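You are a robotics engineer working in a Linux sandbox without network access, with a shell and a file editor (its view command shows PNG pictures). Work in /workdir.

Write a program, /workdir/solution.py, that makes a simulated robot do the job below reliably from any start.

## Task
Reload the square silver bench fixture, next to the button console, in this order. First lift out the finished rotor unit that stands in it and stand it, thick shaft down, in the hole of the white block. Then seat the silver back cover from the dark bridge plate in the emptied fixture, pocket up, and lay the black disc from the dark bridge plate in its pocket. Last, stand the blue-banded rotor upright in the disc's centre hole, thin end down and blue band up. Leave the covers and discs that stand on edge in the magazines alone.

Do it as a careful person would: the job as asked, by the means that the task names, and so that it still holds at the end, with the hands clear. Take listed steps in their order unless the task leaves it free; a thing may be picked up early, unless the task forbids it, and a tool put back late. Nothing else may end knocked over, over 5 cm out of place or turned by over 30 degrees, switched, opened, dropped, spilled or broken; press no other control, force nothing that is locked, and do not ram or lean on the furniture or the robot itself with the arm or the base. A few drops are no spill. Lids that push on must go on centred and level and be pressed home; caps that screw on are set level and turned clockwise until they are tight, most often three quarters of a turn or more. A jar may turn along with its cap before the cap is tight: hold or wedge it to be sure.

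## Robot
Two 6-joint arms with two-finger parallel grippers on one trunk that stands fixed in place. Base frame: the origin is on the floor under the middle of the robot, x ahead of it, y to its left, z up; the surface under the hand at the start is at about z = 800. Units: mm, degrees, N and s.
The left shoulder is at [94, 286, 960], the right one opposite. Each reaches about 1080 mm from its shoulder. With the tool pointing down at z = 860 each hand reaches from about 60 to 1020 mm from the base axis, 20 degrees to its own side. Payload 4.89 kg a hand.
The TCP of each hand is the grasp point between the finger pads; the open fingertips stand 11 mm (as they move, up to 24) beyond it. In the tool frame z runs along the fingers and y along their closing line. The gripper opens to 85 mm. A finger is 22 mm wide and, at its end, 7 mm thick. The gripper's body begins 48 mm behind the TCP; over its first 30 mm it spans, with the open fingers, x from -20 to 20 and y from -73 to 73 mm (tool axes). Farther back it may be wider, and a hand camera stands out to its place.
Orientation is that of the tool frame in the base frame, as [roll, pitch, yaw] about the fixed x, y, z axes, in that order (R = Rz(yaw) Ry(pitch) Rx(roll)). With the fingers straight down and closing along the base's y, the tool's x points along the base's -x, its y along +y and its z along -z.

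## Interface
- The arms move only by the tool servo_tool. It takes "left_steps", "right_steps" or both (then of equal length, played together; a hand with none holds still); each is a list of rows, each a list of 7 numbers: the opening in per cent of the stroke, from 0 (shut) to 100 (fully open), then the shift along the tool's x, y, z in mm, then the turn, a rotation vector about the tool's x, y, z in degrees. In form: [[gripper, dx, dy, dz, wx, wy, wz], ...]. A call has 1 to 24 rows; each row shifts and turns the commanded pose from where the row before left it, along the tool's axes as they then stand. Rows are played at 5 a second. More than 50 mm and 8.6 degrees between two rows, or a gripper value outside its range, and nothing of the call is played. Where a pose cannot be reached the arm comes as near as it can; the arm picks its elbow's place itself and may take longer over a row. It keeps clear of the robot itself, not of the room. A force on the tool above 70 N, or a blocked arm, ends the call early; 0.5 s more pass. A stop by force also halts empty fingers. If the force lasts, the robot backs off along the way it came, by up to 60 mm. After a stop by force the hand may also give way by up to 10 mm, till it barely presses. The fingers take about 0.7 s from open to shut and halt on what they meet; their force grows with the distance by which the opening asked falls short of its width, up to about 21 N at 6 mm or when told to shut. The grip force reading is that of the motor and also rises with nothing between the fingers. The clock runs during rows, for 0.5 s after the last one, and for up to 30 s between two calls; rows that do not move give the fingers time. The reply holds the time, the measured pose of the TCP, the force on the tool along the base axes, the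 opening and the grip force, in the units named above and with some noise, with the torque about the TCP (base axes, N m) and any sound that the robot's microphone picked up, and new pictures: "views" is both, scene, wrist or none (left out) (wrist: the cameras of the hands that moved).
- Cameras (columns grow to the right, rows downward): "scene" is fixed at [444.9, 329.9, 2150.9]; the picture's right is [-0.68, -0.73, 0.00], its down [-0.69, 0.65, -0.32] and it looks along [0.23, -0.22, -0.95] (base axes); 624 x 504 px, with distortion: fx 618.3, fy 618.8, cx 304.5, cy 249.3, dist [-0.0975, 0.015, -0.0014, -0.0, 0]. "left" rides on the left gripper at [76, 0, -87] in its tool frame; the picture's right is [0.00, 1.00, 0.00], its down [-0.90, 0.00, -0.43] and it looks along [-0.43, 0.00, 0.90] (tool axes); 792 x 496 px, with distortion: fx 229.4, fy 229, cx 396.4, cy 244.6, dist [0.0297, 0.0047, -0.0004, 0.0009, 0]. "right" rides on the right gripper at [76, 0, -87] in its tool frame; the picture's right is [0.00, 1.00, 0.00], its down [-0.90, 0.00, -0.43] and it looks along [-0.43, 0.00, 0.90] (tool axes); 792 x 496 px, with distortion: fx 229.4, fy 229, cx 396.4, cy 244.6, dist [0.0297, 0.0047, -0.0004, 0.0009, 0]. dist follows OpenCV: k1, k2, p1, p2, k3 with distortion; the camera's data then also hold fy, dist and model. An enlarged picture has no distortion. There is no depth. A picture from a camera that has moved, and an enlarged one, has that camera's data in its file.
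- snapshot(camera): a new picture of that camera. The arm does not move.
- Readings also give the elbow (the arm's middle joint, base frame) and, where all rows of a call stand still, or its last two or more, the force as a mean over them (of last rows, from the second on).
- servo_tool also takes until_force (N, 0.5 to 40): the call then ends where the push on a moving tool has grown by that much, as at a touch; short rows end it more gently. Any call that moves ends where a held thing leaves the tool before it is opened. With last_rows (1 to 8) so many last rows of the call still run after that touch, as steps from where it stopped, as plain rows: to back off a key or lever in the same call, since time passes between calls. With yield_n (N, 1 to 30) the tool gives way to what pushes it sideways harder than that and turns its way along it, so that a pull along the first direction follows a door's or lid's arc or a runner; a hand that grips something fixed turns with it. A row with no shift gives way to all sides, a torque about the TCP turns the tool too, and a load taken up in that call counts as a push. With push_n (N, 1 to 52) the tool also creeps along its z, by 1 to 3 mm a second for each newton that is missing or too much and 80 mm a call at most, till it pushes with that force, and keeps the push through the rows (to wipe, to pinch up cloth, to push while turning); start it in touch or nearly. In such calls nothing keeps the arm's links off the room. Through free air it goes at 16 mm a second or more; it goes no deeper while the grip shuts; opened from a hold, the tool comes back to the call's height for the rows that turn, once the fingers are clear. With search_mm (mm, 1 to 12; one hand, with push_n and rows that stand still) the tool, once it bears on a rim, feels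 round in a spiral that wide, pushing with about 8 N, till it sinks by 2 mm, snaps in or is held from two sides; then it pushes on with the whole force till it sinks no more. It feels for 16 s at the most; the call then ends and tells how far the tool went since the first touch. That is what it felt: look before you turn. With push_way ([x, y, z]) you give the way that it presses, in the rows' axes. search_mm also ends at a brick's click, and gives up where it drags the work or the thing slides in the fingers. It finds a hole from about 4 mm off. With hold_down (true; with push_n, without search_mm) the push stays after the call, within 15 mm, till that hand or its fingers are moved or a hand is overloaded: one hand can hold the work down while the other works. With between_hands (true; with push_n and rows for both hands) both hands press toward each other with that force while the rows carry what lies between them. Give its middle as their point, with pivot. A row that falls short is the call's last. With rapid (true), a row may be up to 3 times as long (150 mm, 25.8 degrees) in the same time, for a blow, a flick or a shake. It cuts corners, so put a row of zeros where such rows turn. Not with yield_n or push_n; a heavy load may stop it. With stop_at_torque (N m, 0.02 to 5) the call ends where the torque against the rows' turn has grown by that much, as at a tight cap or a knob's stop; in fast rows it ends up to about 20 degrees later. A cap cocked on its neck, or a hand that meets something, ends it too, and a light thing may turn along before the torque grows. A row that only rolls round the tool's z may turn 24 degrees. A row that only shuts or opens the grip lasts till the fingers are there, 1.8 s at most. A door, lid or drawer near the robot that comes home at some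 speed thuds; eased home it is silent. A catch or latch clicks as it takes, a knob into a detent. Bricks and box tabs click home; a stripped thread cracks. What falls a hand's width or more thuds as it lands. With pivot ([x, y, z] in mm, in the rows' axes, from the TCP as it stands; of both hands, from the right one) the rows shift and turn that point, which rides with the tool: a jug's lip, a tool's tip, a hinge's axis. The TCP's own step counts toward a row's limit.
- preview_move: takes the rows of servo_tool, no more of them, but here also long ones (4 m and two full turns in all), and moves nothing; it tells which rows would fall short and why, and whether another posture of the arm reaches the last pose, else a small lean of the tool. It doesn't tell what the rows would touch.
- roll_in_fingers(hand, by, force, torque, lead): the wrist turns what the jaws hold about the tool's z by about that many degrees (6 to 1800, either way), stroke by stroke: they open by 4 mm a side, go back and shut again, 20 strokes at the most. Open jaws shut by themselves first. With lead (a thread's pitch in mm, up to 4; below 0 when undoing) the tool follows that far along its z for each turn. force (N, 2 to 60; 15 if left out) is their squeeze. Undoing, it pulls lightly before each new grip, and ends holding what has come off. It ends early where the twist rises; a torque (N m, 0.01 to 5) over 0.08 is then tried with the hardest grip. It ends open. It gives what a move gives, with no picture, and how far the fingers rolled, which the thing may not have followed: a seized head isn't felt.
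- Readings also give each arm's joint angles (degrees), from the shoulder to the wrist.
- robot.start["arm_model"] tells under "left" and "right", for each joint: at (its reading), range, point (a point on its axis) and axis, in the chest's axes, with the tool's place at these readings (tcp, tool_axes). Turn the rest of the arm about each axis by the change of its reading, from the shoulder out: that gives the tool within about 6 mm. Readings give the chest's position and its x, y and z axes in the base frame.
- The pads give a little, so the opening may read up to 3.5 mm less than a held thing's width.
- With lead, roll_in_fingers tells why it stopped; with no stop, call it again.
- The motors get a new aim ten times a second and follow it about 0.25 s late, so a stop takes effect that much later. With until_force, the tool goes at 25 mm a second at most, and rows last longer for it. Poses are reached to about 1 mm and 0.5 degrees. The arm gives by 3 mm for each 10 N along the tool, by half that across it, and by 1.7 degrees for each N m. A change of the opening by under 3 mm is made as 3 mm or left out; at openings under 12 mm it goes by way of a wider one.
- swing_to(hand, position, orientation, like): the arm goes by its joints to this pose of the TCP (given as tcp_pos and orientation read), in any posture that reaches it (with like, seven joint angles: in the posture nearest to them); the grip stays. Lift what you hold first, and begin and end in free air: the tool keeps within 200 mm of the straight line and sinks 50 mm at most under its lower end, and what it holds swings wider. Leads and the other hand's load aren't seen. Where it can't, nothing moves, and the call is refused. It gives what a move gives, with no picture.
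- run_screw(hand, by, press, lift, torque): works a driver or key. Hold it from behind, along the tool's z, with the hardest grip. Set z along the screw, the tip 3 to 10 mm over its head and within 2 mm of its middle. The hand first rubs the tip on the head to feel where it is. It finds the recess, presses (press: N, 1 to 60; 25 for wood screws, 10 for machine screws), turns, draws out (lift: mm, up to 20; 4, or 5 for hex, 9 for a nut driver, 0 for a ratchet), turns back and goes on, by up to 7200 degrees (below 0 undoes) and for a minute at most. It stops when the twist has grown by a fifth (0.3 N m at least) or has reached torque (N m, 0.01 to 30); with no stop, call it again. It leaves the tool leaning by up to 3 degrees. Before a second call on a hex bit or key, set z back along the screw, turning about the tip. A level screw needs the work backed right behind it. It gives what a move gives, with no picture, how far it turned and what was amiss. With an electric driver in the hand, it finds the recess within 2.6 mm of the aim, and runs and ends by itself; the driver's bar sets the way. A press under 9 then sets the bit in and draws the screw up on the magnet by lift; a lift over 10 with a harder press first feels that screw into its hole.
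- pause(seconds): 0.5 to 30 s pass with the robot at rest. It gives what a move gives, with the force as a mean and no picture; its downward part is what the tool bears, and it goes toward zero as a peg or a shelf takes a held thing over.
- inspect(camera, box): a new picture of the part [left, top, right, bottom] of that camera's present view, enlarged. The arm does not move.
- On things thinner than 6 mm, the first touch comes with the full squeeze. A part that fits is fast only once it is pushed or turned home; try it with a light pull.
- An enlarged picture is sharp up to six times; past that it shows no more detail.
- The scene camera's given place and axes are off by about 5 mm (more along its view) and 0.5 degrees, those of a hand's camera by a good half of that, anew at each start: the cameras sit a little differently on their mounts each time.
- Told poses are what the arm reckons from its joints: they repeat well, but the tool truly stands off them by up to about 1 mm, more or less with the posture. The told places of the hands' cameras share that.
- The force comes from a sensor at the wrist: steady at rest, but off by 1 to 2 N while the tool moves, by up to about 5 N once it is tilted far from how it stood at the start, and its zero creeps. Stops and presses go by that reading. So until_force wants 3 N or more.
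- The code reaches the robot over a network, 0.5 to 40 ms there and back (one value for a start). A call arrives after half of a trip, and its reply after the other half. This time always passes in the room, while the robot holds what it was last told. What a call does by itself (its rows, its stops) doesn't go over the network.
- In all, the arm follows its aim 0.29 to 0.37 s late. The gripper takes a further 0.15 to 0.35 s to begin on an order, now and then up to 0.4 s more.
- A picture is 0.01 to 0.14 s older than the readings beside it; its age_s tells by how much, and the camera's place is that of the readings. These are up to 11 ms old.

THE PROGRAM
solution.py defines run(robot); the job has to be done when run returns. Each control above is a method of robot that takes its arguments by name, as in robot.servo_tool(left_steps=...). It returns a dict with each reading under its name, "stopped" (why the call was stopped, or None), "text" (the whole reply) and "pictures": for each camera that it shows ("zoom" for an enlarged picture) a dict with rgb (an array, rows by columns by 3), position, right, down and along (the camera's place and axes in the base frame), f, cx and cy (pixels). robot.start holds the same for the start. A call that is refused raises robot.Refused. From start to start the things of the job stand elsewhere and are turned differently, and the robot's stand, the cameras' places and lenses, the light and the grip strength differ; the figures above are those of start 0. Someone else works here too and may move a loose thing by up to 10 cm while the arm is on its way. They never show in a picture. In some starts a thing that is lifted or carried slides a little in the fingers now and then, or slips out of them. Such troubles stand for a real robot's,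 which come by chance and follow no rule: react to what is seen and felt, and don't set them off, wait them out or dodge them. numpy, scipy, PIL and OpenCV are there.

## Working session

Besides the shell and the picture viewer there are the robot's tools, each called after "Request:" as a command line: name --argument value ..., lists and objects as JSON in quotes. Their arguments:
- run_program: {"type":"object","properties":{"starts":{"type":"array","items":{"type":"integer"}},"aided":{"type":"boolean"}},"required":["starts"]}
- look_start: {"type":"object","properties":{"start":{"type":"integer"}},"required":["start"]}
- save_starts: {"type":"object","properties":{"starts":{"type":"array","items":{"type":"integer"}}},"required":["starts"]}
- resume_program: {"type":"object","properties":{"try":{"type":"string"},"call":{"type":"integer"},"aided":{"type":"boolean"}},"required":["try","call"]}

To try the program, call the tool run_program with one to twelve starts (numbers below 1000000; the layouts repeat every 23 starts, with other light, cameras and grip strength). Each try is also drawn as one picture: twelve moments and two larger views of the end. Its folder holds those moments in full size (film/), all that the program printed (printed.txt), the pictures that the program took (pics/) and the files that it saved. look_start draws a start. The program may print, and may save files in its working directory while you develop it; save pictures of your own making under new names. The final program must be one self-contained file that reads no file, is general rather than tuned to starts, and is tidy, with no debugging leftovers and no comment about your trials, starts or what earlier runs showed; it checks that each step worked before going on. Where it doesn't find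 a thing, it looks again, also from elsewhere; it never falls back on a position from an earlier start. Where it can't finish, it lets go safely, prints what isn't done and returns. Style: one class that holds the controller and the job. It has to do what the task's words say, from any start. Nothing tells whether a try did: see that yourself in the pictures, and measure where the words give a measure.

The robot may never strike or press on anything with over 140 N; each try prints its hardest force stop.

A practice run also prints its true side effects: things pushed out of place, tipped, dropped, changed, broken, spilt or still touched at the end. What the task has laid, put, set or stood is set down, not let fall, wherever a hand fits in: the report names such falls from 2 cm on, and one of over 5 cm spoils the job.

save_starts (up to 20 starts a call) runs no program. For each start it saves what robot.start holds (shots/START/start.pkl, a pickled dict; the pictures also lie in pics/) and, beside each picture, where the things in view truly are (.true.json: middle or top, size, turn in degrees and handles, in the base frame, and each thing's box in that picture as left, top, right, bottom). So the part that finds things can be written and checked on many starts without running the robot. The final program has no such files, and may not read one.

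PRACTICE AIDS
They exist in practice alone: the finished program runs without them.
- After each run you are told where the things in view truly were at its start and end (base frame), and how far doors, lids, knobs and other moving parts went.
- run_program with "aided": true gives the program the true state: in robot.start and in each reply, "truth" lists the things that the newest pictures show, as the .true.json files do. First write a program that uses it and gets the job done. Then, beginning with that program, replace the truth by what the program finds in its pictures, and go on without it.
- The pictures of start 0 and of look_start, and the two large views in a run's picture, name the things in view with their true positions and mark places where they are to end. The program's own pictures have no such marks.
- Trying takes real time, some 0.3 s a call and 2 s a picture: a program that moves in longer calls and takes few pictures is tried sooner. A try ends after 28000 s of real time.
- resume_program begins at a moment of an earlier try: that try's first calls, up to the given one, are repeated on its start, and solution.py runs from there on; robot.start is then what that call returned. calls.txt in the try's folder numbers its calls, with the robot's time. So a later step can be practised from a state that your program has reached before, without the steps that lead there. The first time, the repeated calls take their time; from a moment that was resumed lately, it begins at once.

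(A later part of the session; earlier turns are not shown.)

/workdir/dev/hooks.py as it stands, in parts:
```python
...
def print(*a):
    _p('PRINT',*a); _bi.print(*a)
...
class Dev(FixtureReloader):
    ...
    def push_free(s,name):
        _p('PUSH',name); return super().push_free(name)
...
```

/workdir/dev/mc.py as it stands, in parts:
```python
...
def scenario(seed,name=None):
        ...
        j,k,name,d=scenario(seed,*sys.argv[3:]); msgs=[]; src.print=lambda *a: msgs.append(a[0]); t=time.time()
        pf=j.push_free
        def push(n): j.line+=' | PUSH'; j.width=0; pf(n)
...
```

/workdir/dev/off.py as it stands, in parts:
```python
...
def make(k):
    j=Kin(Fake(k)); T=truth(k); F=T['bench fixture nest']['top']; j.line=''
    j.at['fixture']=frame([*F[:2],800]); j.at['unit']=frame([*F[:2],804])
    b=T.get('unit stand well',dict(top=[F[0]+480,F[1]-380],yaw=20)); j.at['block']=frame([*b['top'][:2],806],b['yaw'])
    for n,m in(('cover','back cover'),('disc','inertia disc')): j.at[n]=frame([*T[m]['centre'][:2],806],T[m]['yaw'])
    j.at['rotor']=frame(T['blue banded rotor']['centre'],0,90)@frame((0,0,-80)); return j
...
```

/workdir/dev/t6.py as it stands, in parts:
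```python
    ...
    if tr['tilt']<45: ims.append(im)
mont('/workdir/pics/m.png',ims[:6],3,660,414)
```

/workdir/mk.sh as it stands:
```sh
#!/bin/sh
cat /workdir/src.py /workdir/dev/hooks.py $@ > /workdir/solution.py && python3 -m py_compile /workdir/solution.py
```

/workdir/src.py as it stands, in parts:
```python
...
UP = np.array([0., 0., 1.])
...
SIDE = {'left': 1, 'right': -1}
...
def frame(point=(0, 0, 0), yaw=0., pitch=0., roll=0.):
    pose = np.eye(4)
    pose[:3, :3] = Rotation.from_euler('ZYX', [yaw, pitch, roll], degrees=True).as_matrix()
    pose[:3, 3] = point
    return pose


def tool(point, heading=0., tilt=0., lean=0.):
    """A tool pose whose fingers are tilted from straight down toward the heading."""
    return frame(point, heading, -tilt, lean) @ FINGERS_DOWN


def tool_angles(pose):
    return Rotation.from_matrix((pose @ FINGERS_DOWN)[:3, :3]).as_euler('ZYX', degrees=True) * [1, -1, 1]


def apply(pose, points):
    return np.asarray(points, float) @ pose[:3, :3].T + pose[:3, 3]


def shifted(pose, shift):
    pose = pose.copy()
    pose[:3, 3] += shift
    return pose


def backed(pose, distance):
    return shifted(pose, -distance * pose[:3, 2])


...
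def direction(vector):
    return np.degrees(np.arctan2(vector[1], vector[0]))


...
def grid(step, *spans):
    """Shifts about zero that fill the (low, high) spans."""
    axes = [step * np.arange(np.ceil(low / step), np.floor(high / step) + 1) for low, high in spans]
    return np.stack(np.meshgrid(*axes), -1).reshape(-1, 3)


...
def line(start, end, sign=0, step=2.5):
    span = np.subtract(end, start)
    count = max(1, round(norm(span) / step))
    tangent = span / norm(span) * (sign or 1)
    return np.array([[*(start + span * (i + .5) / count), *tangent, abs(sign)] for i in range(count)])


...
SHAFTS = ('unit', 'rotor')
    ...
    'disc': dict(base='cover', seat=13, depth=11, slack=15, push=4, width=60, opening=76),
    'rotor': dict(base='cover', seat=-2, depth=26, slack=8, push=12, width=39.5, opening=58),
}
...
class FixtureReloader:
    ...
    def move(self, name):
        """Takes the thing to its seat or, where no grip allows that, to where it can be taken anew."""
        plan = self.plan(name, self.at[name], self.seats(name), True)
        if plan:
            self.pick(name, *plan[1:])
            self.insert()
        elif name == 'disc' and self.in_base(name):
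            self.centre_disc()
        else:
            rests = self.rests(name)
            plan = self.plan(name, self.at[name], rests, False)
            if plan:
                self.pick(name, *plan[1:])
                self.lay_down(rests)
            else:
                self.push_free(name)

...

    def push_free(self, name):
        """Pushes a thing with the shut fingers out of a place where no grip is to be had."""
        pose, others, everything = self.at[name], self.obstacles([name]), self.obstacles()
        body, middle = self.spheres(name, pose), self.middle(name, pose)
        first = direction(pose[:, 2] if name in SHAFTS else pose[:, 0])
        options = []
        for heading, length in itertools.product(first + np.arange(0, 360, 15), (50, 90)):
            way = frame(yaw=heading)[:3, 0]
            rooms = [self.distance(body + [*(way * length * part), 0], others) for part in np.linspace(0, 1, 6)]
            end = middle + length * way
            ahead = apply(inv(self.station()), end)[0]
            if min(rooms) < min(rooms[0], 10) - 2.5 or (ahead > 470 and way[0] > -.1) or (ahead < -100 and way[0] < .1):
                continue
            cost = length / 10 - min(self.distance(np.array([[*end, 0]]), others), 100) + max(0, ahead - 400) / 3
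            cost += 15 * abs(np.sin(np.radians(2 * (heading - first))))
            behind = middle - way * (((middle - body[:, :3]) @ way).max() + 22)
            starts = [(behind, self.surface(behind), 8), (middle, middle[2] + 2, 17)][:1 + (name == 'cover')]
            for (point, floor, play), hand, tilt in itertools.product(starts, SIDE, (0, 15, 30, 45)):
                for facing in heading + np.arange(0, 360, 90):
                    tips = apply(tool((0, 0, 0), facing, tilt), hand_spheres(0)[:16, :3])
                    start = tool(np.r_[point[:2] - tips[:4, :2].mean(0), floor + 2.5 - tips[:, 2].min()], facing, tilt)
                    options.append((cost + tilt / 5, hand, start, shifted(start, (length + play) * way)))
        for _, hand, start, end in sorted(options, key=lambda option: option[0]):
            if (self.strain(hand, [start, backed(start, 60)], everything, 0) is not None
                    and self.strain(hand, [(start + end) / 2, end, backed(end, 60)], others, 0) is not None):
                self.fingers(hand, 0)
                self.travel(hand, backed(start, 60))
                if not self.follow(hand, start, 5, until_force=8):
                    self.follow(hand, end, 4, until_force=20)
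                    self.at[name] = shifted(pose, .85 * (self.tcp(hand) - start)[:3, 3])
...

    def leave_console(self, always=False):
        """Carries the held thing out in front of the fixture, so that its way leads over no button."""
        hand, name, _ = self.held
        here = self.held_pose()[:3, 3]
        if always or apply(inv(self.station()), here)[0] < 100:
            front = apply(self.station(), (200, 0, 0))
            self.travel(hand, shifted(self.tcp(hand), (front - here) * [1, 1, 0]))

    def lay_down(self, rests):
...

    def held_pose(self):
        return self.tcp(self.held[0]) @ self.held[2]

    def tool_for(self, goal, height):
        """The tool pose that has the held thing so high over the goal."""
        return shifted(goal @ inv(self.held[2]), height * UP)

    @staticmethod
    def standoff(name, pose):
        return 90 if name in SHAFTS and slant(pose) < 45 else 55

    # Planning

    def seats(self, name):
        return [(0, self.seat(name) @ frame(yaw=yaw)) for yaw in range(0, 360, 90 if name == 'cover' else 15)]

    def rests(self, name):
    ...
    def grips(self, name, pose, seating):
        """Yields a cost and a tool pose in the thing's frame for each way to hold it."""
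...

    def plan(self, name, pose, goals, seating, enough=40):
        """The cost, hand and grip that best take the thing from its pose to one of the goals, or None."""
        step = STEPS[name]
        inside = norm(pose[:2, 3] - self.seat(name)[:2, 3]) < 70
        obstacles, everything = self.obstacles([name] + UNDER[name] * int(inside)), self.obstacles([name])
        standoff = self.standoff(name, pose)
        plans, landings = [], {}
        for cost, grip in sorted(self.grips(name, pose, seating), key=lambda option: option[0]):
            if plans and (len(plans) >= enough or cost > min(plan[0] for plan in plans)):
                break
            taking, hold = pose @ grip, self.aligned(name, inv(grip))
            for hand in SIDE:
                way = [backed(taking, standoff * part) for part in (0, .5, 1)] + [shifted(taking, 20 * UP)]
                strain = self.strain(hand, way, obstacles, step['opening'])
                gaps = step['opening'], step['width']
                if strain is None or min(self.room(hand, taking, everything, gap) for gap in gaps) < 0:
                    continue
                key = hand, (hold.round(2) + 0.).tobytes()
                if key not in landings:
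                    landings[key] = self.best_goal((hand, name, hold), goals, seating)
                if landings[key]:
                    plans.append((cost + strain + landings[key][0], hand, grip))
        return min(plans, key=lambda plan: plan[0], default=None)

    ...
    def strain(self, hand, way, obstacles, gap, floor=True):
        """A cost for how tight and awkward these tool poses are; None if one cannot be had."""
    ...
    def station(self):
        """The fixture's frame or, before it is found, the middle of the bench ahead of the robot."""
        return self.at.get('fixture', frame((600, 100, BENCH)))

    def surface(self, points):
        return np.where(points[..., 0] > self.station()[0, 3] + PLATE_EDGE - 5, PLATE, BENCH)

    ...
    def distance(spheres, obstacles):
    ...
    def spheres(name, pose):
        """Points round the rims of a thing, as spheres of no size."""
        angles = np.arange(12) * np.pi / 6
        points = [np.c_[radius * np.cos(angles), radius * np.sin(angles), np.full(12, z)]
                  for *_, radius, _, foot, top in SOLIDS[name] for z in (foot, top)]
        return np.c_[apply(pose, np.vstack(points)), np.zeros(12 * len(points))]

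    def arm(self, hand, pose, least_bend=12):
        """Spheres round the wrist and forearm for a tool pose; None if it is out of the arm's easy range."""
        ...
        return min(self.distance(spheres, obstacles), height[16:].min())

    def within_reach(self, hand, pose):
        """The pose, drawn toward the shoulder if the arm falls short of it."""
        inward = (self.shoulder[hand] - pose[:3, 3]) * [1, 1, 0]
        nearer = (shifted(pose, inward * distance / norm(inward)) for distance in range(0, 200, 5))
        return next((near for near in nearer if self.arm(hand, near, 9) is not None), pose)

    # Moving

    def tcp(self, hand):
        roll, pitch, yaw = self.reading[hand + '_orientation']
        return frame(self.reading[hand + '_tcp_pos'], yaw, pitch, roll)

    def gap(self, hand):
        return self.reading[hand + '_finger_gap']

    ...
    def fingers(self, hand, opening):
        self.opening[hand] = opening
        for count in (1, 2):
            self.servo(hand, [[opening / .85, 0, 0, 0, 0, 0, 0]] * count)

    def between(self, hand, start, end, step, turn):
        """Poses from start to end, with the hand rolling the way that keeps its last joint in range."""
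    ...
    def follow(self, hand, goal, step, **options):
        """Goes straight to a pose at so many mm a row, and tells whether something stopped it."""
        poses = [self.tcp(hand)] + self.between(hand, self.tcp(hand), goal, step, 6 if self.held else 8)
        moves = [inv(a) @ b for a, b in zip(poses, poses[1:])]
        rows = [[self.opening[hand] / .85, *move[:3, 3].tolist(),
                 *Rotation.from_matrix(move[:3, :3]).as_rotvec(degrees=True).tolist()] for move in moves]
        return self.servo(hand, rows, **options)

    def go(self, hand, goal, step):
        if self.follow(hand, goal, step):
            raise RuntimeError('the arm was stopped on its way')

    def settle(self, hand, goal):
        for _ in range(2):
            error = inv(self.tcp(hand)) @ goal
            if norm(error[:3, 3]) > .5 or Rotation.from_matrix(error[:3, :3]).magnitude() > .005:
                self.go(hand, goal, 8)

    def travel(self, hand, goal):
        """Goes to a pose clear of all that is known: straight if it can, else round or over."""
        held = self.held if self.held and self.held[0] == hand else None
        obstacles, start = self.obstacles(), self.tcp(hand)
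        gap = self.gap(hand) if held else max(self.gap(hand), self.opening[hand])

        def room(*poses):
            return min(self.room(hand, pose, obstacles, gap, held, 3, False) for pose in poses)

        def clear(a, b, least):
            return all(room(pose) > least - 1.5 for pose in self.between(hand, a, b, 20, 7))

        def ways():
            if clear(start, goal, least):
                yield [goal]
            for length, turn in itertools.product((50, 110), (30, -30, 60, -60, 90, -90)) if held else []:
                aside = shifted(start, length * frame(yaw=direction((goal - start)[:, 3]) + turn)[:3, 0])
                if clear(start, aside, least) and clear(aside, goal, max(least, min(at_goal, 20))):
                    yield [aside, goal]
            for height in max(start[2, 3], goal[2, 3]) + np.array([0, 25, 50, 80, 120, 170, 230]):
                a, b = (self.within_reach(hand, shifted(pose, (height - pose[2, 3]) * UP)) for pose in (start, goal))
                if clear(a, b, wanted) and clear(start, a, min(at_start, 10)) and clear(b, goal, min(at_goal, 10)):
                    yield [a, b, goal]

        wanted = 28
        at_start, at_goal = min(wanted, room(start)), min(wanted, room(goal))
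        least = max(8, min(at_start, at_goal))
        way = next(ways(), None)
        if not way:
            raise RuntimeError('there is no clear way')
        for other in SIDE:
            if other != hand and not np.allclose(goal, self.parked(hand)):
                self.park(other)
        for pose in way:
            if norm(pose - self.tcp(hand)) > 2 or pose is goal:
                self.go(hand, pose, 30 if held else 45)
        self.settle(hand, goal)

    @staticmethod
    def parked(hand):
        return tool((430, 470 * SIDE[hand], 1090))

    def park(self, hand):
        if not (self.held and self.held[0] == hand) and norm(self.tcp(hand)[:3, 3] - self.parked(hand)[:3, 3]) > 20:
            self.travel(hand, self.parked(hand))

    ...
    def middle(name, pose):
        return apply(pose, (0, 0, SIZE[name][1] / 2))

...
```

```bash
cd /workdir && cat > dev/ed.py <<'EOF'
s=open('/workdir/src.py').read()
def rep(a,b,n=1):
    global s
    assert s.count(a)==n,(a,s.count(a))
    s=s.replace(a,b)
def sub(start,end,new):
    global s
    assert s.count(start)==1,start
    a=s.index(start); b=s.index(end,a); s=s[:a]+new+s[b:]
def save(): open('/workdir/src.py','w').write(s)
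EOF
cd dev && python3 - <<'EOF'
from ed import *
sub("    def travel(self","    @staticmethod\n    def parked",'''    def travel(self, hand, goal):
        """Goes to a pose clear of all that is known: straight if it can, else round or over."""
        held = self.held if self.held and self.held[0] == hand else None
        obstacles, start = self.obstacles(), self.tcp(hand)
        gap = self.gap(hand) if held else self.opening[hand]

        def room(pose):
            return self.room(hand, pose, obstacles, gap, held, 3, False)

        def clear(least, *poses):
            return all(room(pose) > least - 1.5 for a, b in zip(poses, poses[1:])
                       for pose in self.between(hand, a, b, 20, 7))

        def ways():
            if clear(least, start, goal):
                yield [goal]
            for length, turn in itertools.product((50, 110), (30, -30, 60, -60, 90, -90)) if held else []:
                aside = shifted(start, length * frame(yaw=direction((goal - start)[:, 3]) + turn)[:3, 0])
                if clear(least, start, aside) and clear(max(least, min(at_goal, 20)), aside, goal):
                    yield [aside, goal]
            for rise, inward in itertools.product((0, 25, 50, 80, 120, 170, 230), (0, 120, 240)):
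                height = max(start[2, 3], goal[2, 3]) + rise
                a, b = (self.within_reach(hand, shifted(pose, (height - pose[2, 3]) * UP)) for pose in (start, goal))
                over = [a, self.drawn_in(hand, a, inward), self.drawn_in(hand, b, inward), b] if inward else [a, b]
                if clear(min(at_start, 10), start, a) and clear(min(at_goal, 10), b, goal) and clear(wanted, *over):
                    yield over + [goal]

        wanted = 28
        at_start, at_goal = np.clip([room(start), room(goal)], -20, wanted)
        least = max(8, min(at_start, at_goal))
        way = next(ways(), None)
        if not way:
            raise RuntimeError('there is no clear way')
        for other in SIDE:
            if other != hand and not np.allclose(goal, self.parked(hand)):
                self.park(other)
        for pose in way:
            if norm(pose - self.tcp(hand)) > 1 or pose is goal:
                self.go(hand, pose, 30 if held else 45)
        self.settle(hand, goal)

''')
sub("    def within_reach(self","    # Moving",'''    def drawn_in(self, hand, pose, distance):
        inward = (self.shoulder[hand] - pose[:3, 3]) * [1, 1, 0]
        return shifted(pose, inward * distance / norm(inward))

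    def within_reach(self, hand, pose):
        """The pose, drawn toward the shoulder if the arm falls short of it."""
        nearer = (self.drawn_in(hand, pose, distance) for distance in range(0, 200, 5))
        return next((near for near in nearer if self.arm(hand, near, 9) is not None), pose)

''')
rep("""        if always or apply(inv(self.station()), here)[0] < 100:
            front = apply(self.station(), (200, 0, 0))
            self.travel(hand, shifted(self.tcp(hand), (front - here) * [1, 1, 0]))
""","""        front = shifted(self.tcp(hand), (apply(self.station(), (200, 0, 0)) - here) * [1, 1, 0])
        if (always or apply(inv(self.station()), here)[0] < 60) and self.arm(hand, front) is not None:
            self.travel(hand, front)
""")
rep("""itertools.product(starts, SIDE, (0, 15, 30, 45)):
                for facing in heading + np.arange(0, 360, 90):
""","""itertools.product(starts, SIDE, range(0, 61, 15)):
                for facing in direction(point - self.shoulder[hand]) + np.arange(-80, 81, 20):
""")
rep("options.append((cost + tilt / 5, hand, start, shifted(start, (length + play) * way)))",
"""skew = abs(np.sin(np.radians(2 * (facing - heading))))
                    options.append((cost + tilt / 5 + 8 * skew, hand, start, shifted(start, (length + play) * way)))""")
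save()
EOF
cat > dbg.py <<'EOF'
from mc import *
import matplotlib; matplotlib.use('Agg'); import matplotlib.pyplot as plt
seeds=list(map(int,sys.argv[1:])); fig,axs=plt.subplots(1,len(seeds),figsize=(3.2*len(seeds),4))
for ax,seed in zip(np.atleast_1d(axs),seeds):
    j,k,name,d=scenario(seed)
    b=apply(j.at['block'],[(55,55,0),(55,-55,0),(-55,-55,0),(-55,55,0),(55,55,0)]); ax.plot(b[:,0],b[:,1])
    p=j.spheres(name,j.at[name]); ax.plot(p[:,0],p[:,1],'.'); F=j.at['fixture'][:3,3]; ax.axvline(F[0]+550); ax.set_aspect(1); ax.set_title(str(seed)); ax.grid()
plt.tight_layout(); plt.savefig('/workdir/pics/m.png',dpi=80)
EOF
python3 -c "import matplotlib" ; for s in 10 17 25 30 31 72 79 88 102 106 113 116 119; do OMP_NUM_THREADS=1 python3 mc.py $s $((s+1)) | cut -c1-250; done
```

```text
10 17 rotor False F [600. 125.] rel [ 468. -295.] az -126 d 21  | PUSH | PUSH | PUSH | PUSH | PUSH | PUSH | PUSH | PUSH | PUSH | PUSH | PUSH | PUSH [('rotor: no hand can get at it; trying again', 12), ("LookupError('the rotor would not go in')", 1)] 
[(('rotor', False, True), 1)]
[(('rotor', True, False), 1)]
[(('unit', True, False), 1)]
[(('unit', True, False), 1)]
31 12 rotor False F [600. 125.] rel [ 508. -303.] az 109 d 1  | PUSH | PUSH | PUSH | PUSH | PUSH | PUSH | PUSH | PUSH | PUSH | PUSH | PUSH | PUSH [('rotor: no hand can get at it; trying again', 12), ("LookupError('the rotor would not go in')", 1)] 11
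[(('rotor', False, True), 1)]
72 21 rotor False F [550. 225.] rel [ 484. -264.] az -17 d 19  | PUSH | PUSH | PUSH | PUSH | PUSH | PUSH | PUSH | PUSH | PUSH | PUSH | PUSH | PUSH [('rotor: no hand can get at it; trying again', 12), ("LookupError('the rotor would not go in')", 1)] 1
[(('rotor', False, True), 1)]
79 2 rotor False F [550. 175.] rel [ 514. -329.] az -73 d 22  | PUSH | PUSH | PUSH | PUSH | PUSH | PUSH | PUSH | PUSH | PUSH | PUSH | PUSH | PUSH [('rotor: no hand can get at it; trying again', 12), ("LookupError('the rotor would not go in')", 1)] 12
[(('rotor', False, True), 1)]
[(('unit', True, False), 1)]
[(('unit', True, False), 1)]
106 12 rotor False F [600. 125.] rel [ 489. -241.] az -12 d 5  | PUSH | PUSH | PUSH | PUSH | PUSH | PUSH | PUSH | PUSH | PUSH | PUSH | PUSH | PUSH [('rotor: no hand can get at it; trying again', 12), ("LookupError('the rotor would not go in')", 1)] 1
[(('rotor', False, True), 1)]
[(('unit', True, False), 1)]
[(('unit', True, False), 1)]
[(('rotor', True, False), 1)]Traceback (most recent call last):
  File "<string>", line 1, in <module>
    import matplotlib
ModuleNotFoundError: No module named 'matplotlib'
```

```bash
cd /workdir/dev && cat > dbg.py <<'EOF'
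from mc import *
seeds=list(map(int,sys.argv[1:])); ims=[]
for seed in seeds:
    j,k,name,d=scenario(seed); F=j.at['fixture'][:3,3]; im=np.full((420,300,3),255,np.uint8)
    P=lambda p:(int((p[0]-F[0]-220)*.8),int((F[1]-p[1]-50)*.8))
    b=apply(j.at['block'],[(55,55,0),(55,-55,0),(-55,-55,0),(-55,55,0)]); cv2.polylines(im,[np.array([P(x) for x in b])],True,(0,0,0))
    cv2.circle(im,P(j.at['block'][:3,3]),38,(200,0,0))
    for p in j.spheres(name,j.at[name]): cv2.circle(im,P(p),1,(0,0,255))
    cv2.line(im,P(F+[550,0,0]),P(F+[550,-600,0]),(0,150,0)); cv2.putText(im,str(seed),(5,20),0,.6,(0,0,0))
    m=j.middle(name,j.at[name])
    for h in SIDE: cv2.line(im,P(m),P(j.shoulder[h]),(180,180,180))
    ims.append(im)
cv2.imwrite('/workdir/pics/m.png',np.hstack(ims))
for k in range(23):
    j=make(k); print((j.at['block']-j.at['fixture'])[:2,3].round(),end=' ')
EOF
python3 dbg.py 10 31 72 79 106
```

```text
[ 339. -310.] [ 487. -354.] [ 428. -379.] [ 370. -345.] [ 498. -396.] [ 444. -457.] [ 480. -380.] [ 412. -345.] [ 480. -380.] [ 327. -369.] [ 404. -366.] [ 448. -346.] [ 438. -328.] [ 480. -380.] [ 370. -428.] [ 315. -326.] [ 437. -402.] [ 461. -434.] [ 480. -380.] [ 480. -380.] [ 490. -420.] [ 394. -364.] [ 320. -444.] 
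```

View /workdir/pics/m.png

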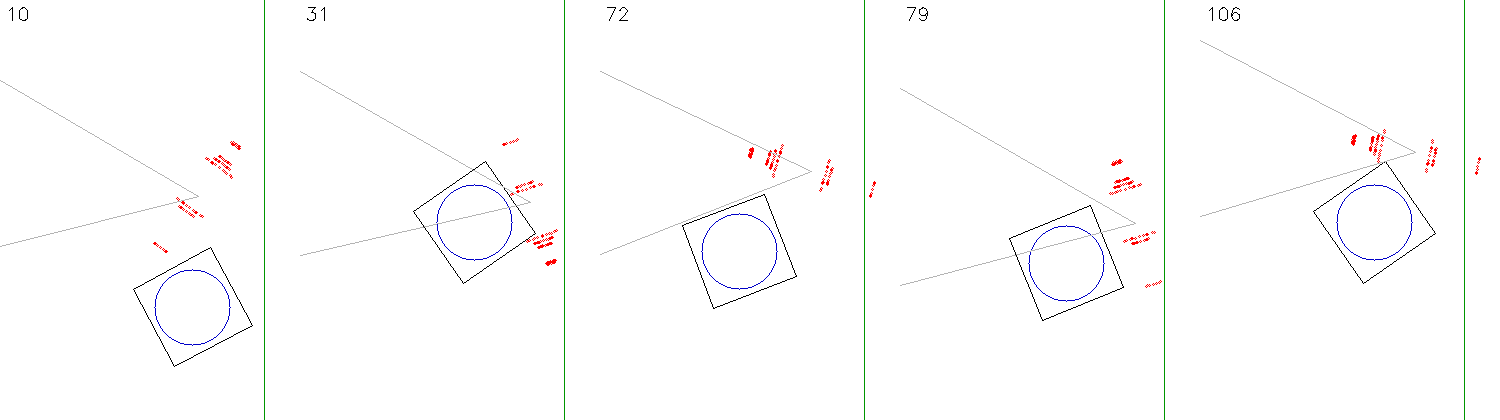

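```bash
cd /workdir/dev && python3 - <<'EOF'
from ed import *
rep("self.push_free(name)","self.drag(name)")
sub("    def push_free(self","    def leave_console(self",'''    def drag(self, name):
        """Pinches a thing by a shaft or wall and draws it over the surface, out of a place where no grip is to be had."""
        pose, others, everything = self.at[name], self.obstacles([name]), self.obstacles()
        body, middle = self.spheres(name, pose), self.middle(name, pose)
        shifts = []
        for heading, length in itertools.product(range(0, 360, 20), (50, 90, 130)):
            shift = length * frame(yaw=heading)[:3, 0]
            rooms = [self.distance(body + [*(shift * part), 0], others) for part in np.linspace(0, 1, 9)]
            end = middle + shift
            if min(rooms) > min(rooms[0], 10) - 3 and self.surface(end) <= self.surface(middle):
                free = min(self.distance(np.array([[*end, 0]]), others), 100)
                shifts.append((length / 10 - free + max(0, apply(inv(self.station()), end)[0] - 350), shift))
        takings = [(self.strain(hand, [pose @ grip, backed(pose @ grip, 55)], everything, 32), hand, pose @ grip)
                   for grip in self.pinches(name, pose) for hand in SIDE]
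        takings = sorted((taking for taking in takings if taking[0] is not None), key=lambda taking: taking[0])
        for (_, shift), (_, hand, start) in itertools.product(sorted(shifts, key=lambda option: option[0]), takings[:30]):
            way = [shifted(start, shift * part) for part in (.25, .5, .75, 1)]
            if self.strain(hand, way + [backed(way[-1], 55)], others, 32, False) is not None:
                self.opening[hand] = 32
                self.travel(hand, backed(start, 55))
                if not self.follow(hand, start, 4, until_force=8):
                    self.fingers(hand, 0)
                    self.follow(hand, way[-1], 4, until_force=20)
                    self.at[name] = self.tcp(hand) @ inv(start) @ pose
                    self.fingers(hand, 32)
                self.go(hand, backed(self.tcp(hand), 55), 10)
                return
        raise RuntimeError('no hand can get at it')

''')
rep("""    def plan(self""",'''    @staticmethod
    def pinches(name, pose):
        """Tool poses in the thing's frame that take a lying shaft near its end, or the cover by its wall."""
        if name in SHAFTS:
            heights = (8, 16, 130, 150) if name == 'rotor' else (15, 35)
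            return [frame(yaw=direction(-pose[2, :2]) + lean) @ tool((0, 0, height), 0, angle) @ frame((0, 0, -15), flip)
                    for height in heights for angle in range(30, 151, 15) for lean in range(-60, 61, 15)
                    for flip in (0, 180)]
        return [frame(yaw=yaw) @ backed(tool((0, y, 16.5 + tilt / 5), 0, tilt), 23)
                for yaw in range(0, 360, 90) for y in (-36, 36) for tilt in range(0, 41, 10) if name == 'cover']

    def plan(self''')
rep("width=39.5, opening=58","width=39.5, opening=55")
save()
h=open('hooks.py').read().replace('push_free','drag').replace("'PUSH'","'DRAG'"); open('hooks.py','w').write(h)
m=open('mc.py').read().replace('push_free','drag').replace('PUSH','DRAG'); open('mc.py','w').write(m)
EOF
for s in 10 31 72 79 106; do OMP_NUM_THREADS=1 python3 mc.py $s $((s+1)) | cut -c1-250; done;  (OMP_NUM_THREADS=1 timeout 460 python3 mc.py 120 200 > /tmp/a.txt 2>&1 &); OMP_NUM_THREADS=1 timeout 460 python3 mc.py 200 280 > /tmp/b.txt 2>&1; sleep 15; cat /tmp/a.txt /tmp/b.txt | sed 's/\(| DRAG \)\{3,\}/| DRAG... /' | cut -c1-260
```

```text
[(('rotor', True, True), 1)]
31 12 rotor False F [600. 125.] rel [ 508. -303.] az 109 d 1  | DRAG | DRAG | DRAG | DRAG | DRAG | DRAG | DRAG | DRAG | DRAG | DRAG | DRAG | DRAG [('rotor: no hand can get at it; trying again', 12), ("LookupError('the rotor would not go in')", 1)] 12
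[(('rotor', False, True), 1)]
[(('rotor', True, True), 1)]
79 2 rotor False F [550. 175.] rel [ 514. -329.] az -73 d 22  | DRAG | DRAG | DRAG | DRAG | DRAG | DRAG | DRAG | DRAG | DRAG | DRAG | DRAG | DRAG [('rotor: no hand can get at it; trying again', 12), ("LookupError('the rotor would not go in')", 1)] 13
[(('rotor', False, True), 1)]
[(('rotor', True, True), 1)]
152 15 unit False F [550. 125.] rel [ 219. -295.] az -132 d 17  | DRAG... [('unit: no hand can get at it; trying again', 12), ("LookupError('the unit would not go in')", 1)] 10s
176 5 rotor False F [650. 225.] rel [ 505. -306.] az -82 d 14  | DRAG... [('rotor: no hand can get at it; trying again', 12), ("LookupError('the rotor would not go in')", 1)] 12s
266 9 unit False F [600.  75.] rel [ 291. -286.] az -176 d 10  | DRAG... [('unit: no hand can get at it; trying again', 12), ("LookupError('the unit would not go in')", 1)] 13s
[(('cover', True, False), 22), (('cover', True, True), 1), (('disc', True, False), 22), (('rotor', True, False), 23), (('rotor', True, True), 1), (('unit', False, True), 1), (('unit', True, False), 10)]
```

```bash
cd /workdir/dev && cat > dbg2.py <<'EOF'
from mc import *
for seed in (152,266):
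    j,k,name,d=scenario(seed); pose=j.at[name]; ob=j.obstacles([name]); ev=j.obstacles()
    print(seed,(j.at['block']-j.at['fixture'])[:2,3],direction(j.at['block'][:,0]))
    for h in SIDE:
        r=sorted(((min(j.room(h,backed(pose@g,s),ob,64) for s in (0,27,55)),c,*tool_angles(pose@g)) for c,g in j.grips(name,pose,False)),reverse=True); print(h,np.array(r[:2]))
        r=sorted(((min(j.room(h,backed(pose@g,s),ev,32) for s in (0,55)),*tool_angles(pose@g)) for g in j.pinches(name,pose)),reverse=True); print(h,'pinch',np.array(r[:2]))
EOF
OMP_NUM_THREADS=1 python3 dbg2.py; cd ..; ./mk.sh
```

```text
152 [ 315. -326.] -43.99999999999999
left [[   2.6   47.5   56.4   -0.8  -34.9]
 [   2.6   41.5 -123.6    0.8   34.9]]
left pinch [[   1.2   47.6  -13.   -15. ]
 [   1.2 -132.4   13.    15. ]]
right [[   2.6   47.5   56.4   -0.8  -34.9]
 [   2.6   41.5 -123.6    0.8   34.9]]
right pinch [[   1.2   47.6  -13.   -15. ]
 [   1.2 -132.4   13.    15. ]]
266 [ 327. -369.] 111.00000000000001
left [[-1000.     66.5    45.3   -47.9    58.8]
 [-1000.     66.5   -37.7   -47.9   -58.8]]
left pinch [[  -1.    35.8   19.2  -46.8]
 [  -1.  -144.2  -19.2   46.8]]
right [[  2.4  47.5  12.6  -0.8 -34.9]
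 [ -0.5  37.5  12.6  -0.8 -34.9]]
right pinch [[ -1.   42.4  10.7 -59.2]
 [ -1.   42.4  10.7 -59.2]]
```

Request:
run_program --starts '[0,1,2,4]' --aided true

```text
start 0: the program ran to its end; ended at 638 s after 514 calls; force stops 0; side effects: none; picture: runs/012_start0/film.png
truly, at the start (base frame, mm): pressed rotor unit middle [550.0, 125.0, 884.0], turned -90.0 degrees; unit stand well top [889.0, -185.0, 812.0], turned -36.0 degrees; back cover middle [1004.0, 216.0, 818.0], turned -179.0 degrees; bench fixture nest top [550.0, 125.0, 820.0], turned -90.0 degrees; inertia disc middle [850.0, 306.0, 810.0], turned -64.0 degrees; back cover pocket top [1004.0, 216.0, 819.0], turned 169.0 degrees; blue banded rotor middle [950.0, -70.0, 826.0], turned -90.0 degrees; inertia disc bore top [850.0, 306.0, 791.0], turned -76.0 degrees; press power switch middle [526.0, -200.0, 844.0], turned to 90.0 degrees (shut 0.0, open 90.0); counter reset button middle [522.0, -150.0, 839.0], slid to -0.0 (shut 0.0, open 4.0); red emergency stop middle [565.0, -255.0, 858.0], slid to 0.0 (shut 0.0, open 8.0); press button middle [522.0, -100.0, 839.0], slid to -0.0 (shut 0.0, open 4.0); back button middle [522.0, -50.0, 839.0], slid to -0.0 (shut 0.0, open 4.0); index button middle [522.0, 0.0, 839.0], slid to -0.0 (shut 0.0, open 4.0); back cover of the pressed unit middle [550.0, 125.0, 947.0], turned to 0.0 degrees (shut 0.0, open 360.0); green rack middle [545.0, -440.0, 811.0], turned -90.0 degrees
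truly, at the end (base frame, mm): pressed rotor unit middle [889.0, -186.0, 892.0], turned -108.0 degrees; unit stand well top [889.0, -185.0, 812.0], turned -36.0 degrees; back cover middle [551.0, 125.0, 832.0], turned 180.0 degrees; bench fixture nest top [550.0, 125.0, 820.0], turned -90.0 degrees; inertia disc middle [551.0, 126.0, 837.0], turned -61.0 degrees; back cover pocket top [551.0, 125.0, 833.0], turned 168.0 degrees; blue banded rotor middle [551.0, 125.0, 898.0], turned 16.0 degrees; inertia disc bore top [551.0, 126.0, 818.0], turned -73.0 degrees; green rack middle [545.0, -440.0, 811.0], turned -90.0 degrees; red emergency stop middle [565.0, -255.0, 858.0], slid to 0.0 (shut 0.0, open 8.0); red reject tray middle [560.0, -660.0, 815.0], turned -90.0 degrees; press power switch middle [526.0, -200.0, 844.0], turned to 90.0 degrees (shut 0.0, open 90.0); grey rag middle [340.0, -711.0, 801.0], its own corners [[238.0, -636.0, 801.0], [239.0, -640.0, 803.0], [440.0, -640.0, 802.0], [439.0, -639.0, 801.0]], 52% lying open; counter reset button middle [522.0, -150.0, 839.0], slid to -0.0 (shut 0.0, open 4.0)
truly, parts that move: press power switch turns from 0 (shut) to 90 (open) degrees: 90 at the start, 90 to 90 on the way, 90 at the end; counter reset button slides from 0 (shut) to 4 (open) mm: -0 at the start, -0 to -0 on the way, -0 at the end; red emergency stop slides from 0 (shut) to 8 (open) mm: 0 at the start, 0 to 0 on the way, 0 at the end; press button slides from 0 (shut) to 4 (open) mm: -0 at the start, -0 to -0 on the way, -0 at the end; back button slides from 0 (shut) to 4 (open) mm: -0 at the start, -0 to -0 on the way, -0 at the end; index button slides from 0 (shut) to 4 (open) mm: -0 at the start, -0 to -0 on the way, -0 at the end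; back cover of the pressed unit turns from 0 (shut) to 360 (open) degrees: 0 at the start, -6.2 to 0.2 on the way, -6.2 at the end
unit: it has been moved; trying again
rotor: the arm cannot set it down as it is held; trying again
rotor: the arm cannot set it down as it is held; trying again
rotor: the arm cannot set it down as it is held; trying again
rotor: the arm cannot set it down as it is held; trying again
rotor: it slipped out of the fingers; trying again
Done: the unit stands in the block; cover, disc and rotor are in the fixture.

start 1: the program ran to its end; ended at 407 s after 295 calls; force stops 0; side effects: none; picture: runs/012_start1/film.png
truly, at the start (base frame, mm): pressed rotor unit middle [550.0, 25.0, 884.0], turned -90.0 degrees; unit stand well top [1037.0, -329.0, 812.0], turned -63.0 degrees; back cover middle [1033.0, 95.0, 818.0], turned -38.0 degrees; bench fixture nest top [550.0, 25.0, 820.0], turned -90.0 degrees; inertia disc middle [1010.0, 257.0, 810.0], turned 34.0 degrees; back cover pocket top [1033.0, 95.0, 819.0], turned -50.0 degrees; blue banded rotor middle [950.0, -170.0, 826.0], turned -90.0 degrees; inertia disc bore top [1010.0, 257.0, 791.0], turned 22.0 degrees; back cover of the pressed unit middle [550.0, 25.0, 947.0], turned to 0.0 degrees (shut 0.0, open 360.0); press button middle [522.0, -200.0, 839.0], slid to -0.0 (shut 0.0, open 4.0); back button middle [522.0, -150.0, 839.0], slid to -0.0 (shut 0.0, open 4.0); counter reset button middle [522.0, -250.0, 839.0], slid to -0.0 (shut 0.0, open 4.0); index button middle [522.0, -100.0, 839.0], slid to -0.0 (shut 0.0, open 4.0); press power switch middle [526.0, -300.0, 844.0], turned to 90.0 degrees (shut 0.0, open 90.0); red emergency stop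 middle [565.0, -355.0, 858.0], slid to 0.0 (shut 0.0, open 8.0)
truly, at the end (base frame, mm): pressed rotor unit middle [1013.0, -343.0, 898.0], turned 124.0 degrees; unit stand well top [1037.0, -329.0, 812.0], turned -63.0 degrees; back cover middle [1033.0, 95.0, 818.0], turned -38.0 degrees; bench fixture nest top [550.0, 25.0, 820.0], turned -90.0 degrees; inertia disc middle [1010.0, 257.0, 810.0], turned 34.0 degrees; back cover pocket top [1033.0, 95.0, 819.0], turned -50.0 degrees; blue banded rotor middle [950.0, -170.0, 826.0], turned -90.0 degrees; inertia disc bore top [1010.0, 257.0, 791.0], turned 22.0 degrees; red emergency stop middle [565.0, -355.0, 858.0], slid to 0.0 (shut 0.0, open 8.0); green rack middle [545.0, -540.0, 811.0], turned -90.0 degrees; press power switch middle [526.0, -300.0, 844.0], turned to 90.0 degrees (shut 0.0, open 90.0); counter reset button middle [522.0, -250.0, 839.0], slid to -0.0 (shut 0.0, open 4.0); press button middle [522.0, -200.0, 839.0], slid to -0.0 (shut 0.0, open 4.0); back button middle [522.0, -150.0, 839.0], slid to -0.0 (shut 0.0, open 4.0); rotor middle [552.0, 810.0, 884.0], turned -16.0 degrees; red reject tray middle [560.0, -760.0, 815.0], turned -90.0 degrees
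truly, parts that move: back cover of the pressed unit turns from 0 (shut) to 360 (open) degrees: 0 at the start, -0.3 to 91 on the way, 74.7 at the end; press button slides from 0 (shut) to 4 (open) mm: -0 at the start, -0 to -0 on the way, -0 at the end; back button slides from 0 (shut) to 4 (open) mm: -0 at the start, -0 to -0 on the way, -0 at the end; counter reset button slides from 0 (shut) to 4 (open) mm: -0 at the start, -0 to -0 on the way, -0 at the end; index button slides from 0 (shut) to 4 (open) mm: -0 at the start, -0 to -0 on the way, -0 at the end; press power switch turns from 0 (shut) to 90 (open) degrees: 90 at the start, 90 to 90 on the way, 90 at the end; red emergency stop slides from 0 (shut) to 8 (open) mm: 0 at the start, 0 to 0 on the way, 0 at the end
unit: it cannot be made out in the hand; trying again
unit: it slipped out of the fingers; trying again
unit: the arm cannot set it down as it is held; trying again
unit: the arm cannot set it down as it is held; trying again
unit: it slipped out of the fingers; trying again
unit: the arm cannot set it down as it is held; trying again
unit: the arm cannot set it down as it is held; trying again
unit: the arm cannot set it down as it is held; trying again
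unit: the arm cannot set it down as it is held; trying again
unit: the arm cannot set it down as it is held; trying again
unit: the arm cannot set it down as it is held; trying again
unit: the arm cannot set it down as it is held; trying again
Not done (the unit would not go in): unit into block, cover into fixture, disc into cover, rotor into disc
While clearing the hands: the arm cannot set it down as it is held

start 2: the program ran to its end; ended at 418 s after 329 calls; force stops 0; side effects: none; picture: runs/012_start2/film.png
truly, at the start (base frame, mm): pressed rotor unit middle [550.0, 175.0, 884.0], turned -90.0 degrees; unit stand well top [978.0, -204.0, 812.0], turned -158.0 degrees; back cover middle [944.0, 176.0, 818.0], turned -112.0 degrees; bench fixture nest top [550.0, 175.0, 820.0], turned -90.0 degrees; inertia disc middle [858.0, 345.0, 810.0], turned -119.0 degrees; back cover pocket top [944.0, 176.0, 819.0], turned -124.0 degrees; blue banded rotor middle [950.0, -20.0, 826.0], turned -90.0 degrees; inertia disc bore top [858.0, 345.0, 791.0], turned -131.0 degrees; back cover of the pressed unit middle [550.0, 175.0, 947.0], turned to 0.0 degrees (shut 0.0, open 360.0); red emergency stop middle [565.0, -205.0, 858.0], slid to 0.0 (shut 0.0, open 8.0); press power switch middle [526.0, -150.0, 844.0], turned to 90.0 degrees (shut 0.0, open 90.0); counter reset button middle [522.0, -100.0, 839.0], slid to -0.0 (shut 0.0, open 4.0); press button middle [522.0, -50.0, 839.0], slid to -0.0 (shut 0.0, open 4.0); back button middle [522.0, 0.0, 839.0], slid to -0.0 (shut 0.0, open 4.0); index button middle [522.0, 50.0, 839.0], slid to -0.0 (shut 0.0, open 4.0); green rack middle [545.0, -390.0, 811.0], turned -90.0 degrees
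truly, at the end (base frame, mm): pressed rotor unit middle [978.0, -204.0, 892.0], turned -93.0 degrees; unit stand well top [978.0, -204.0, 812.0], turned -158.0 degrees; back cover middle [550.0, 174.0, 832.0], turned -90.0 degrees; bench fixture nest top [550.0, 175.0, 820.0], turned -90.0 degrees; inertia disc middle [549.0, 175.0, 837.0], turned -119.0 degrees; back cover pocket top [550.0, 174.0, 833.0], turned -102.0 degrees; blue banded rotor middle [549.0, 174.0, 898.0], turned -9.0 degrees; inertia disc bore top [549.0, 175.0, 818.0], turned -131.0 degrees; green rack middle [545.0, -390.0, 811.0], turned -90.0 degrees; red reject tray middle [560.0, -610.0, 815.0], turned -90.0 degrees; grey rag middle [340.0, -661.0, 801.0], its own corners [[238.0, -586.0, 801.0], [239.0, -590.0, 803.0], [440.0, -590.0, 802.0], [439.0, -589.0, 801.0]], 52% lying open; red emergency stop middle [565.0, -205.0, 858.0], slid to 0.0 (shut 0.0, open 8.0); press power switch middle [526.0, -150.0, 844.0], turned to 90.0 degrees (shut 0.0, open 90.0); arbor press ram middle [610.0, -850.0, 1123.0], slid to 0.0 (shut 0.0, open 39.0)
truly, parts that move: back cover of the pressed unit turns from 0 (shut) to 360 (open) degrees: 0 at the start, -0.5 to 0 on the way, -0.5 at the end; red emergency stop slides from 0 (shut) to 8 (open) mm: 0 at the start, 0 to 0 on the way, 0 at the end; press power switch turns from 0 (shut) to 90 (open) degrees: 90 at the start, 90 to 90 on the way, 90 at the end; counter reset button slides from 0 (shut) to 4 (open) mm: -0 at the start, -0 to -0 on the way, -0 at the end; press button slides from 0 (shut) to 4 (open) mm: -0 at the start, -0 to -0 on the way, -0 at the end; back button slides from 0 (shut) to 4 (open) mm: -0 at the start, -0 to -0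 on the way, -0 at the end; index button slides from 0 (shut) to 4 (open) mm: -0 at the start, -0 to -0 on the way, -0 at the end; arbor press ram slides from 0 (shut) to 39 (open) mm: 0 at the start, 0 to 0 on the way, 0 at the end
rotor: it has been moved; trying again
rotor: the arm cannot set it down as it is held; trying again
Done: the unit stands in the block; cover, disc and rotor are in the fixture.

start 4: the program ran to its end; ended at 308 s after 259 calls; force stops 0; side effects: none; picture: runs/012_start4/film.png
truly, at the start (base frame, mm): pressed rotor unit middle [550.0, 225.0, 884.0], turned -90.0 degrees; unit stand well top [1048.0, -171.0, 812.0], turned 177.0 degrees; back cover middle [1022.0, 249.0, 818.0], turned 50.0 degrees; bench fixture nest top [550.0, 225.0, 820.0], turned -90.0 degrees; inertia disc middle [854.0, 99.0, 810.0], turned 172.0 degrees; back cover pocket top [1022.0, 249.0, 819.0], turned 38.0 degrees; blue banded rotor middle [950.0, 30.0, 826.0], turned -90.0 degrees; inertia disc bore top [854.0, 99.0, 791.0], turned 160.0 degrees; back cover of the pressed unit middle [550.0, 225.0, 947.0], turned to 0.0 degrees (shut 0.0, open 360.0); red emergency stop middle [565.0, -155.0, 858.0], slid to 0.0 (shut 0.0, open 8.0); press power switch middle [526.0, -100.0, 844.0], turned to 90.0 degrees (shut 0.0, open 90.0); counter reset button middle [522.0, -50.0, 839.0], slid to -0.0 (shut 0.0, open 4.0); press button middle [522.0, 0.0, 839.0], slid to -0.0 (shut 0.0, open 4.0); back button middle [522.0, 50.0, 839.0], slid to -0.0 (shut 0.0, open 4.0); index button middle [522.0, 100.0, 839.0], slid to -0.0 (shut 0.0, open 4.0); green rack middle [545.0, -340.0, 811.0], turned -90.0 degrees
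truly, at the end (base frame, mm): pressed rotor unit middle [1048.0, -171.0, 892.0], turned -98.0 degrees; back cover middle [550.0, 225.0, 832.0], turned 90.0 degrees; bench fixture nest top [550.0, 225.0, 820.0], turned -90.0 degrees; inertia disc middle [551.0, 225.0, 837.0], turned 172.0 degrees; back cover pocket top [550.0, 225.0, 833.0], turned 78.0 degrees; blue banded rotor middle [550.0, 226.0, 898.0], turned 20.0 degrees; inertia disc bore top [551.0, 225.0, 818.0], turned 160.0 degrees; red reject tray middle [560.0, -560.0, 815.0], turned -90.0 degrees; green rack middle [545.0, -340.0, 811.0], turned -90.0 degrees; grey rag middle [340.0, -611.0, 801.0], its own corners [[238.0, -536.0, 801.0], [239.0, -540.0, 803.0], [440.0, -540.0, 802.0], [439.0, -539.0, 801.0]], 52% lying open; arbor press ram middle [610.0, -800.0, 1123.0], slid to 0.0 (shut 0.0, open 39.0); red emergency stop middle [565.0, -155.0, 858.0], slid to 0.0 (shut 0.0, open 8.0); bench scale middle [360.0, -800.0, 809.0], turned -90.0 degrees
truly, parts that move: back cover of the pressed unit turns from 0 (shut) to 360 (open) degrees: 0 at the start, -0.1 to 0.8 on the way, 0.8 at the end; red emergency stop slides from 0 (shut) to 8 (open) mm: 0 at the start, 0 to 0 on the way, 0 at the end; press power switch turns from 0 (shut) to 90 (open) degrees: 90 at the start, 90 to 90 on the way, 90 at the end; counter reset button slides from 0 (shut) to 4 (open) mm: -0 at the start, -0 to -0 on the way, -0 at the end; press button slides from 0 (shut) to 4 (open) mm: -0 at the start, -0 to -0 on the way, -0 at the end; back button slides from 0 (shut) to 4 (open) mm: -0 at the start, -0 to -0 on the way, -0 at the end; index button slides from 0 (shut) to 4 (open) mm: -0 at the start, -0 to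 -0 on the way, -0 at the end; arbor press ram slides from 0 (shut) to 39 (open) mm: 0 at the start, 0 to 0 on the way, 0 at the end
Done: the unit stands in the block; cover, disc and rotor are in the fixture.
```

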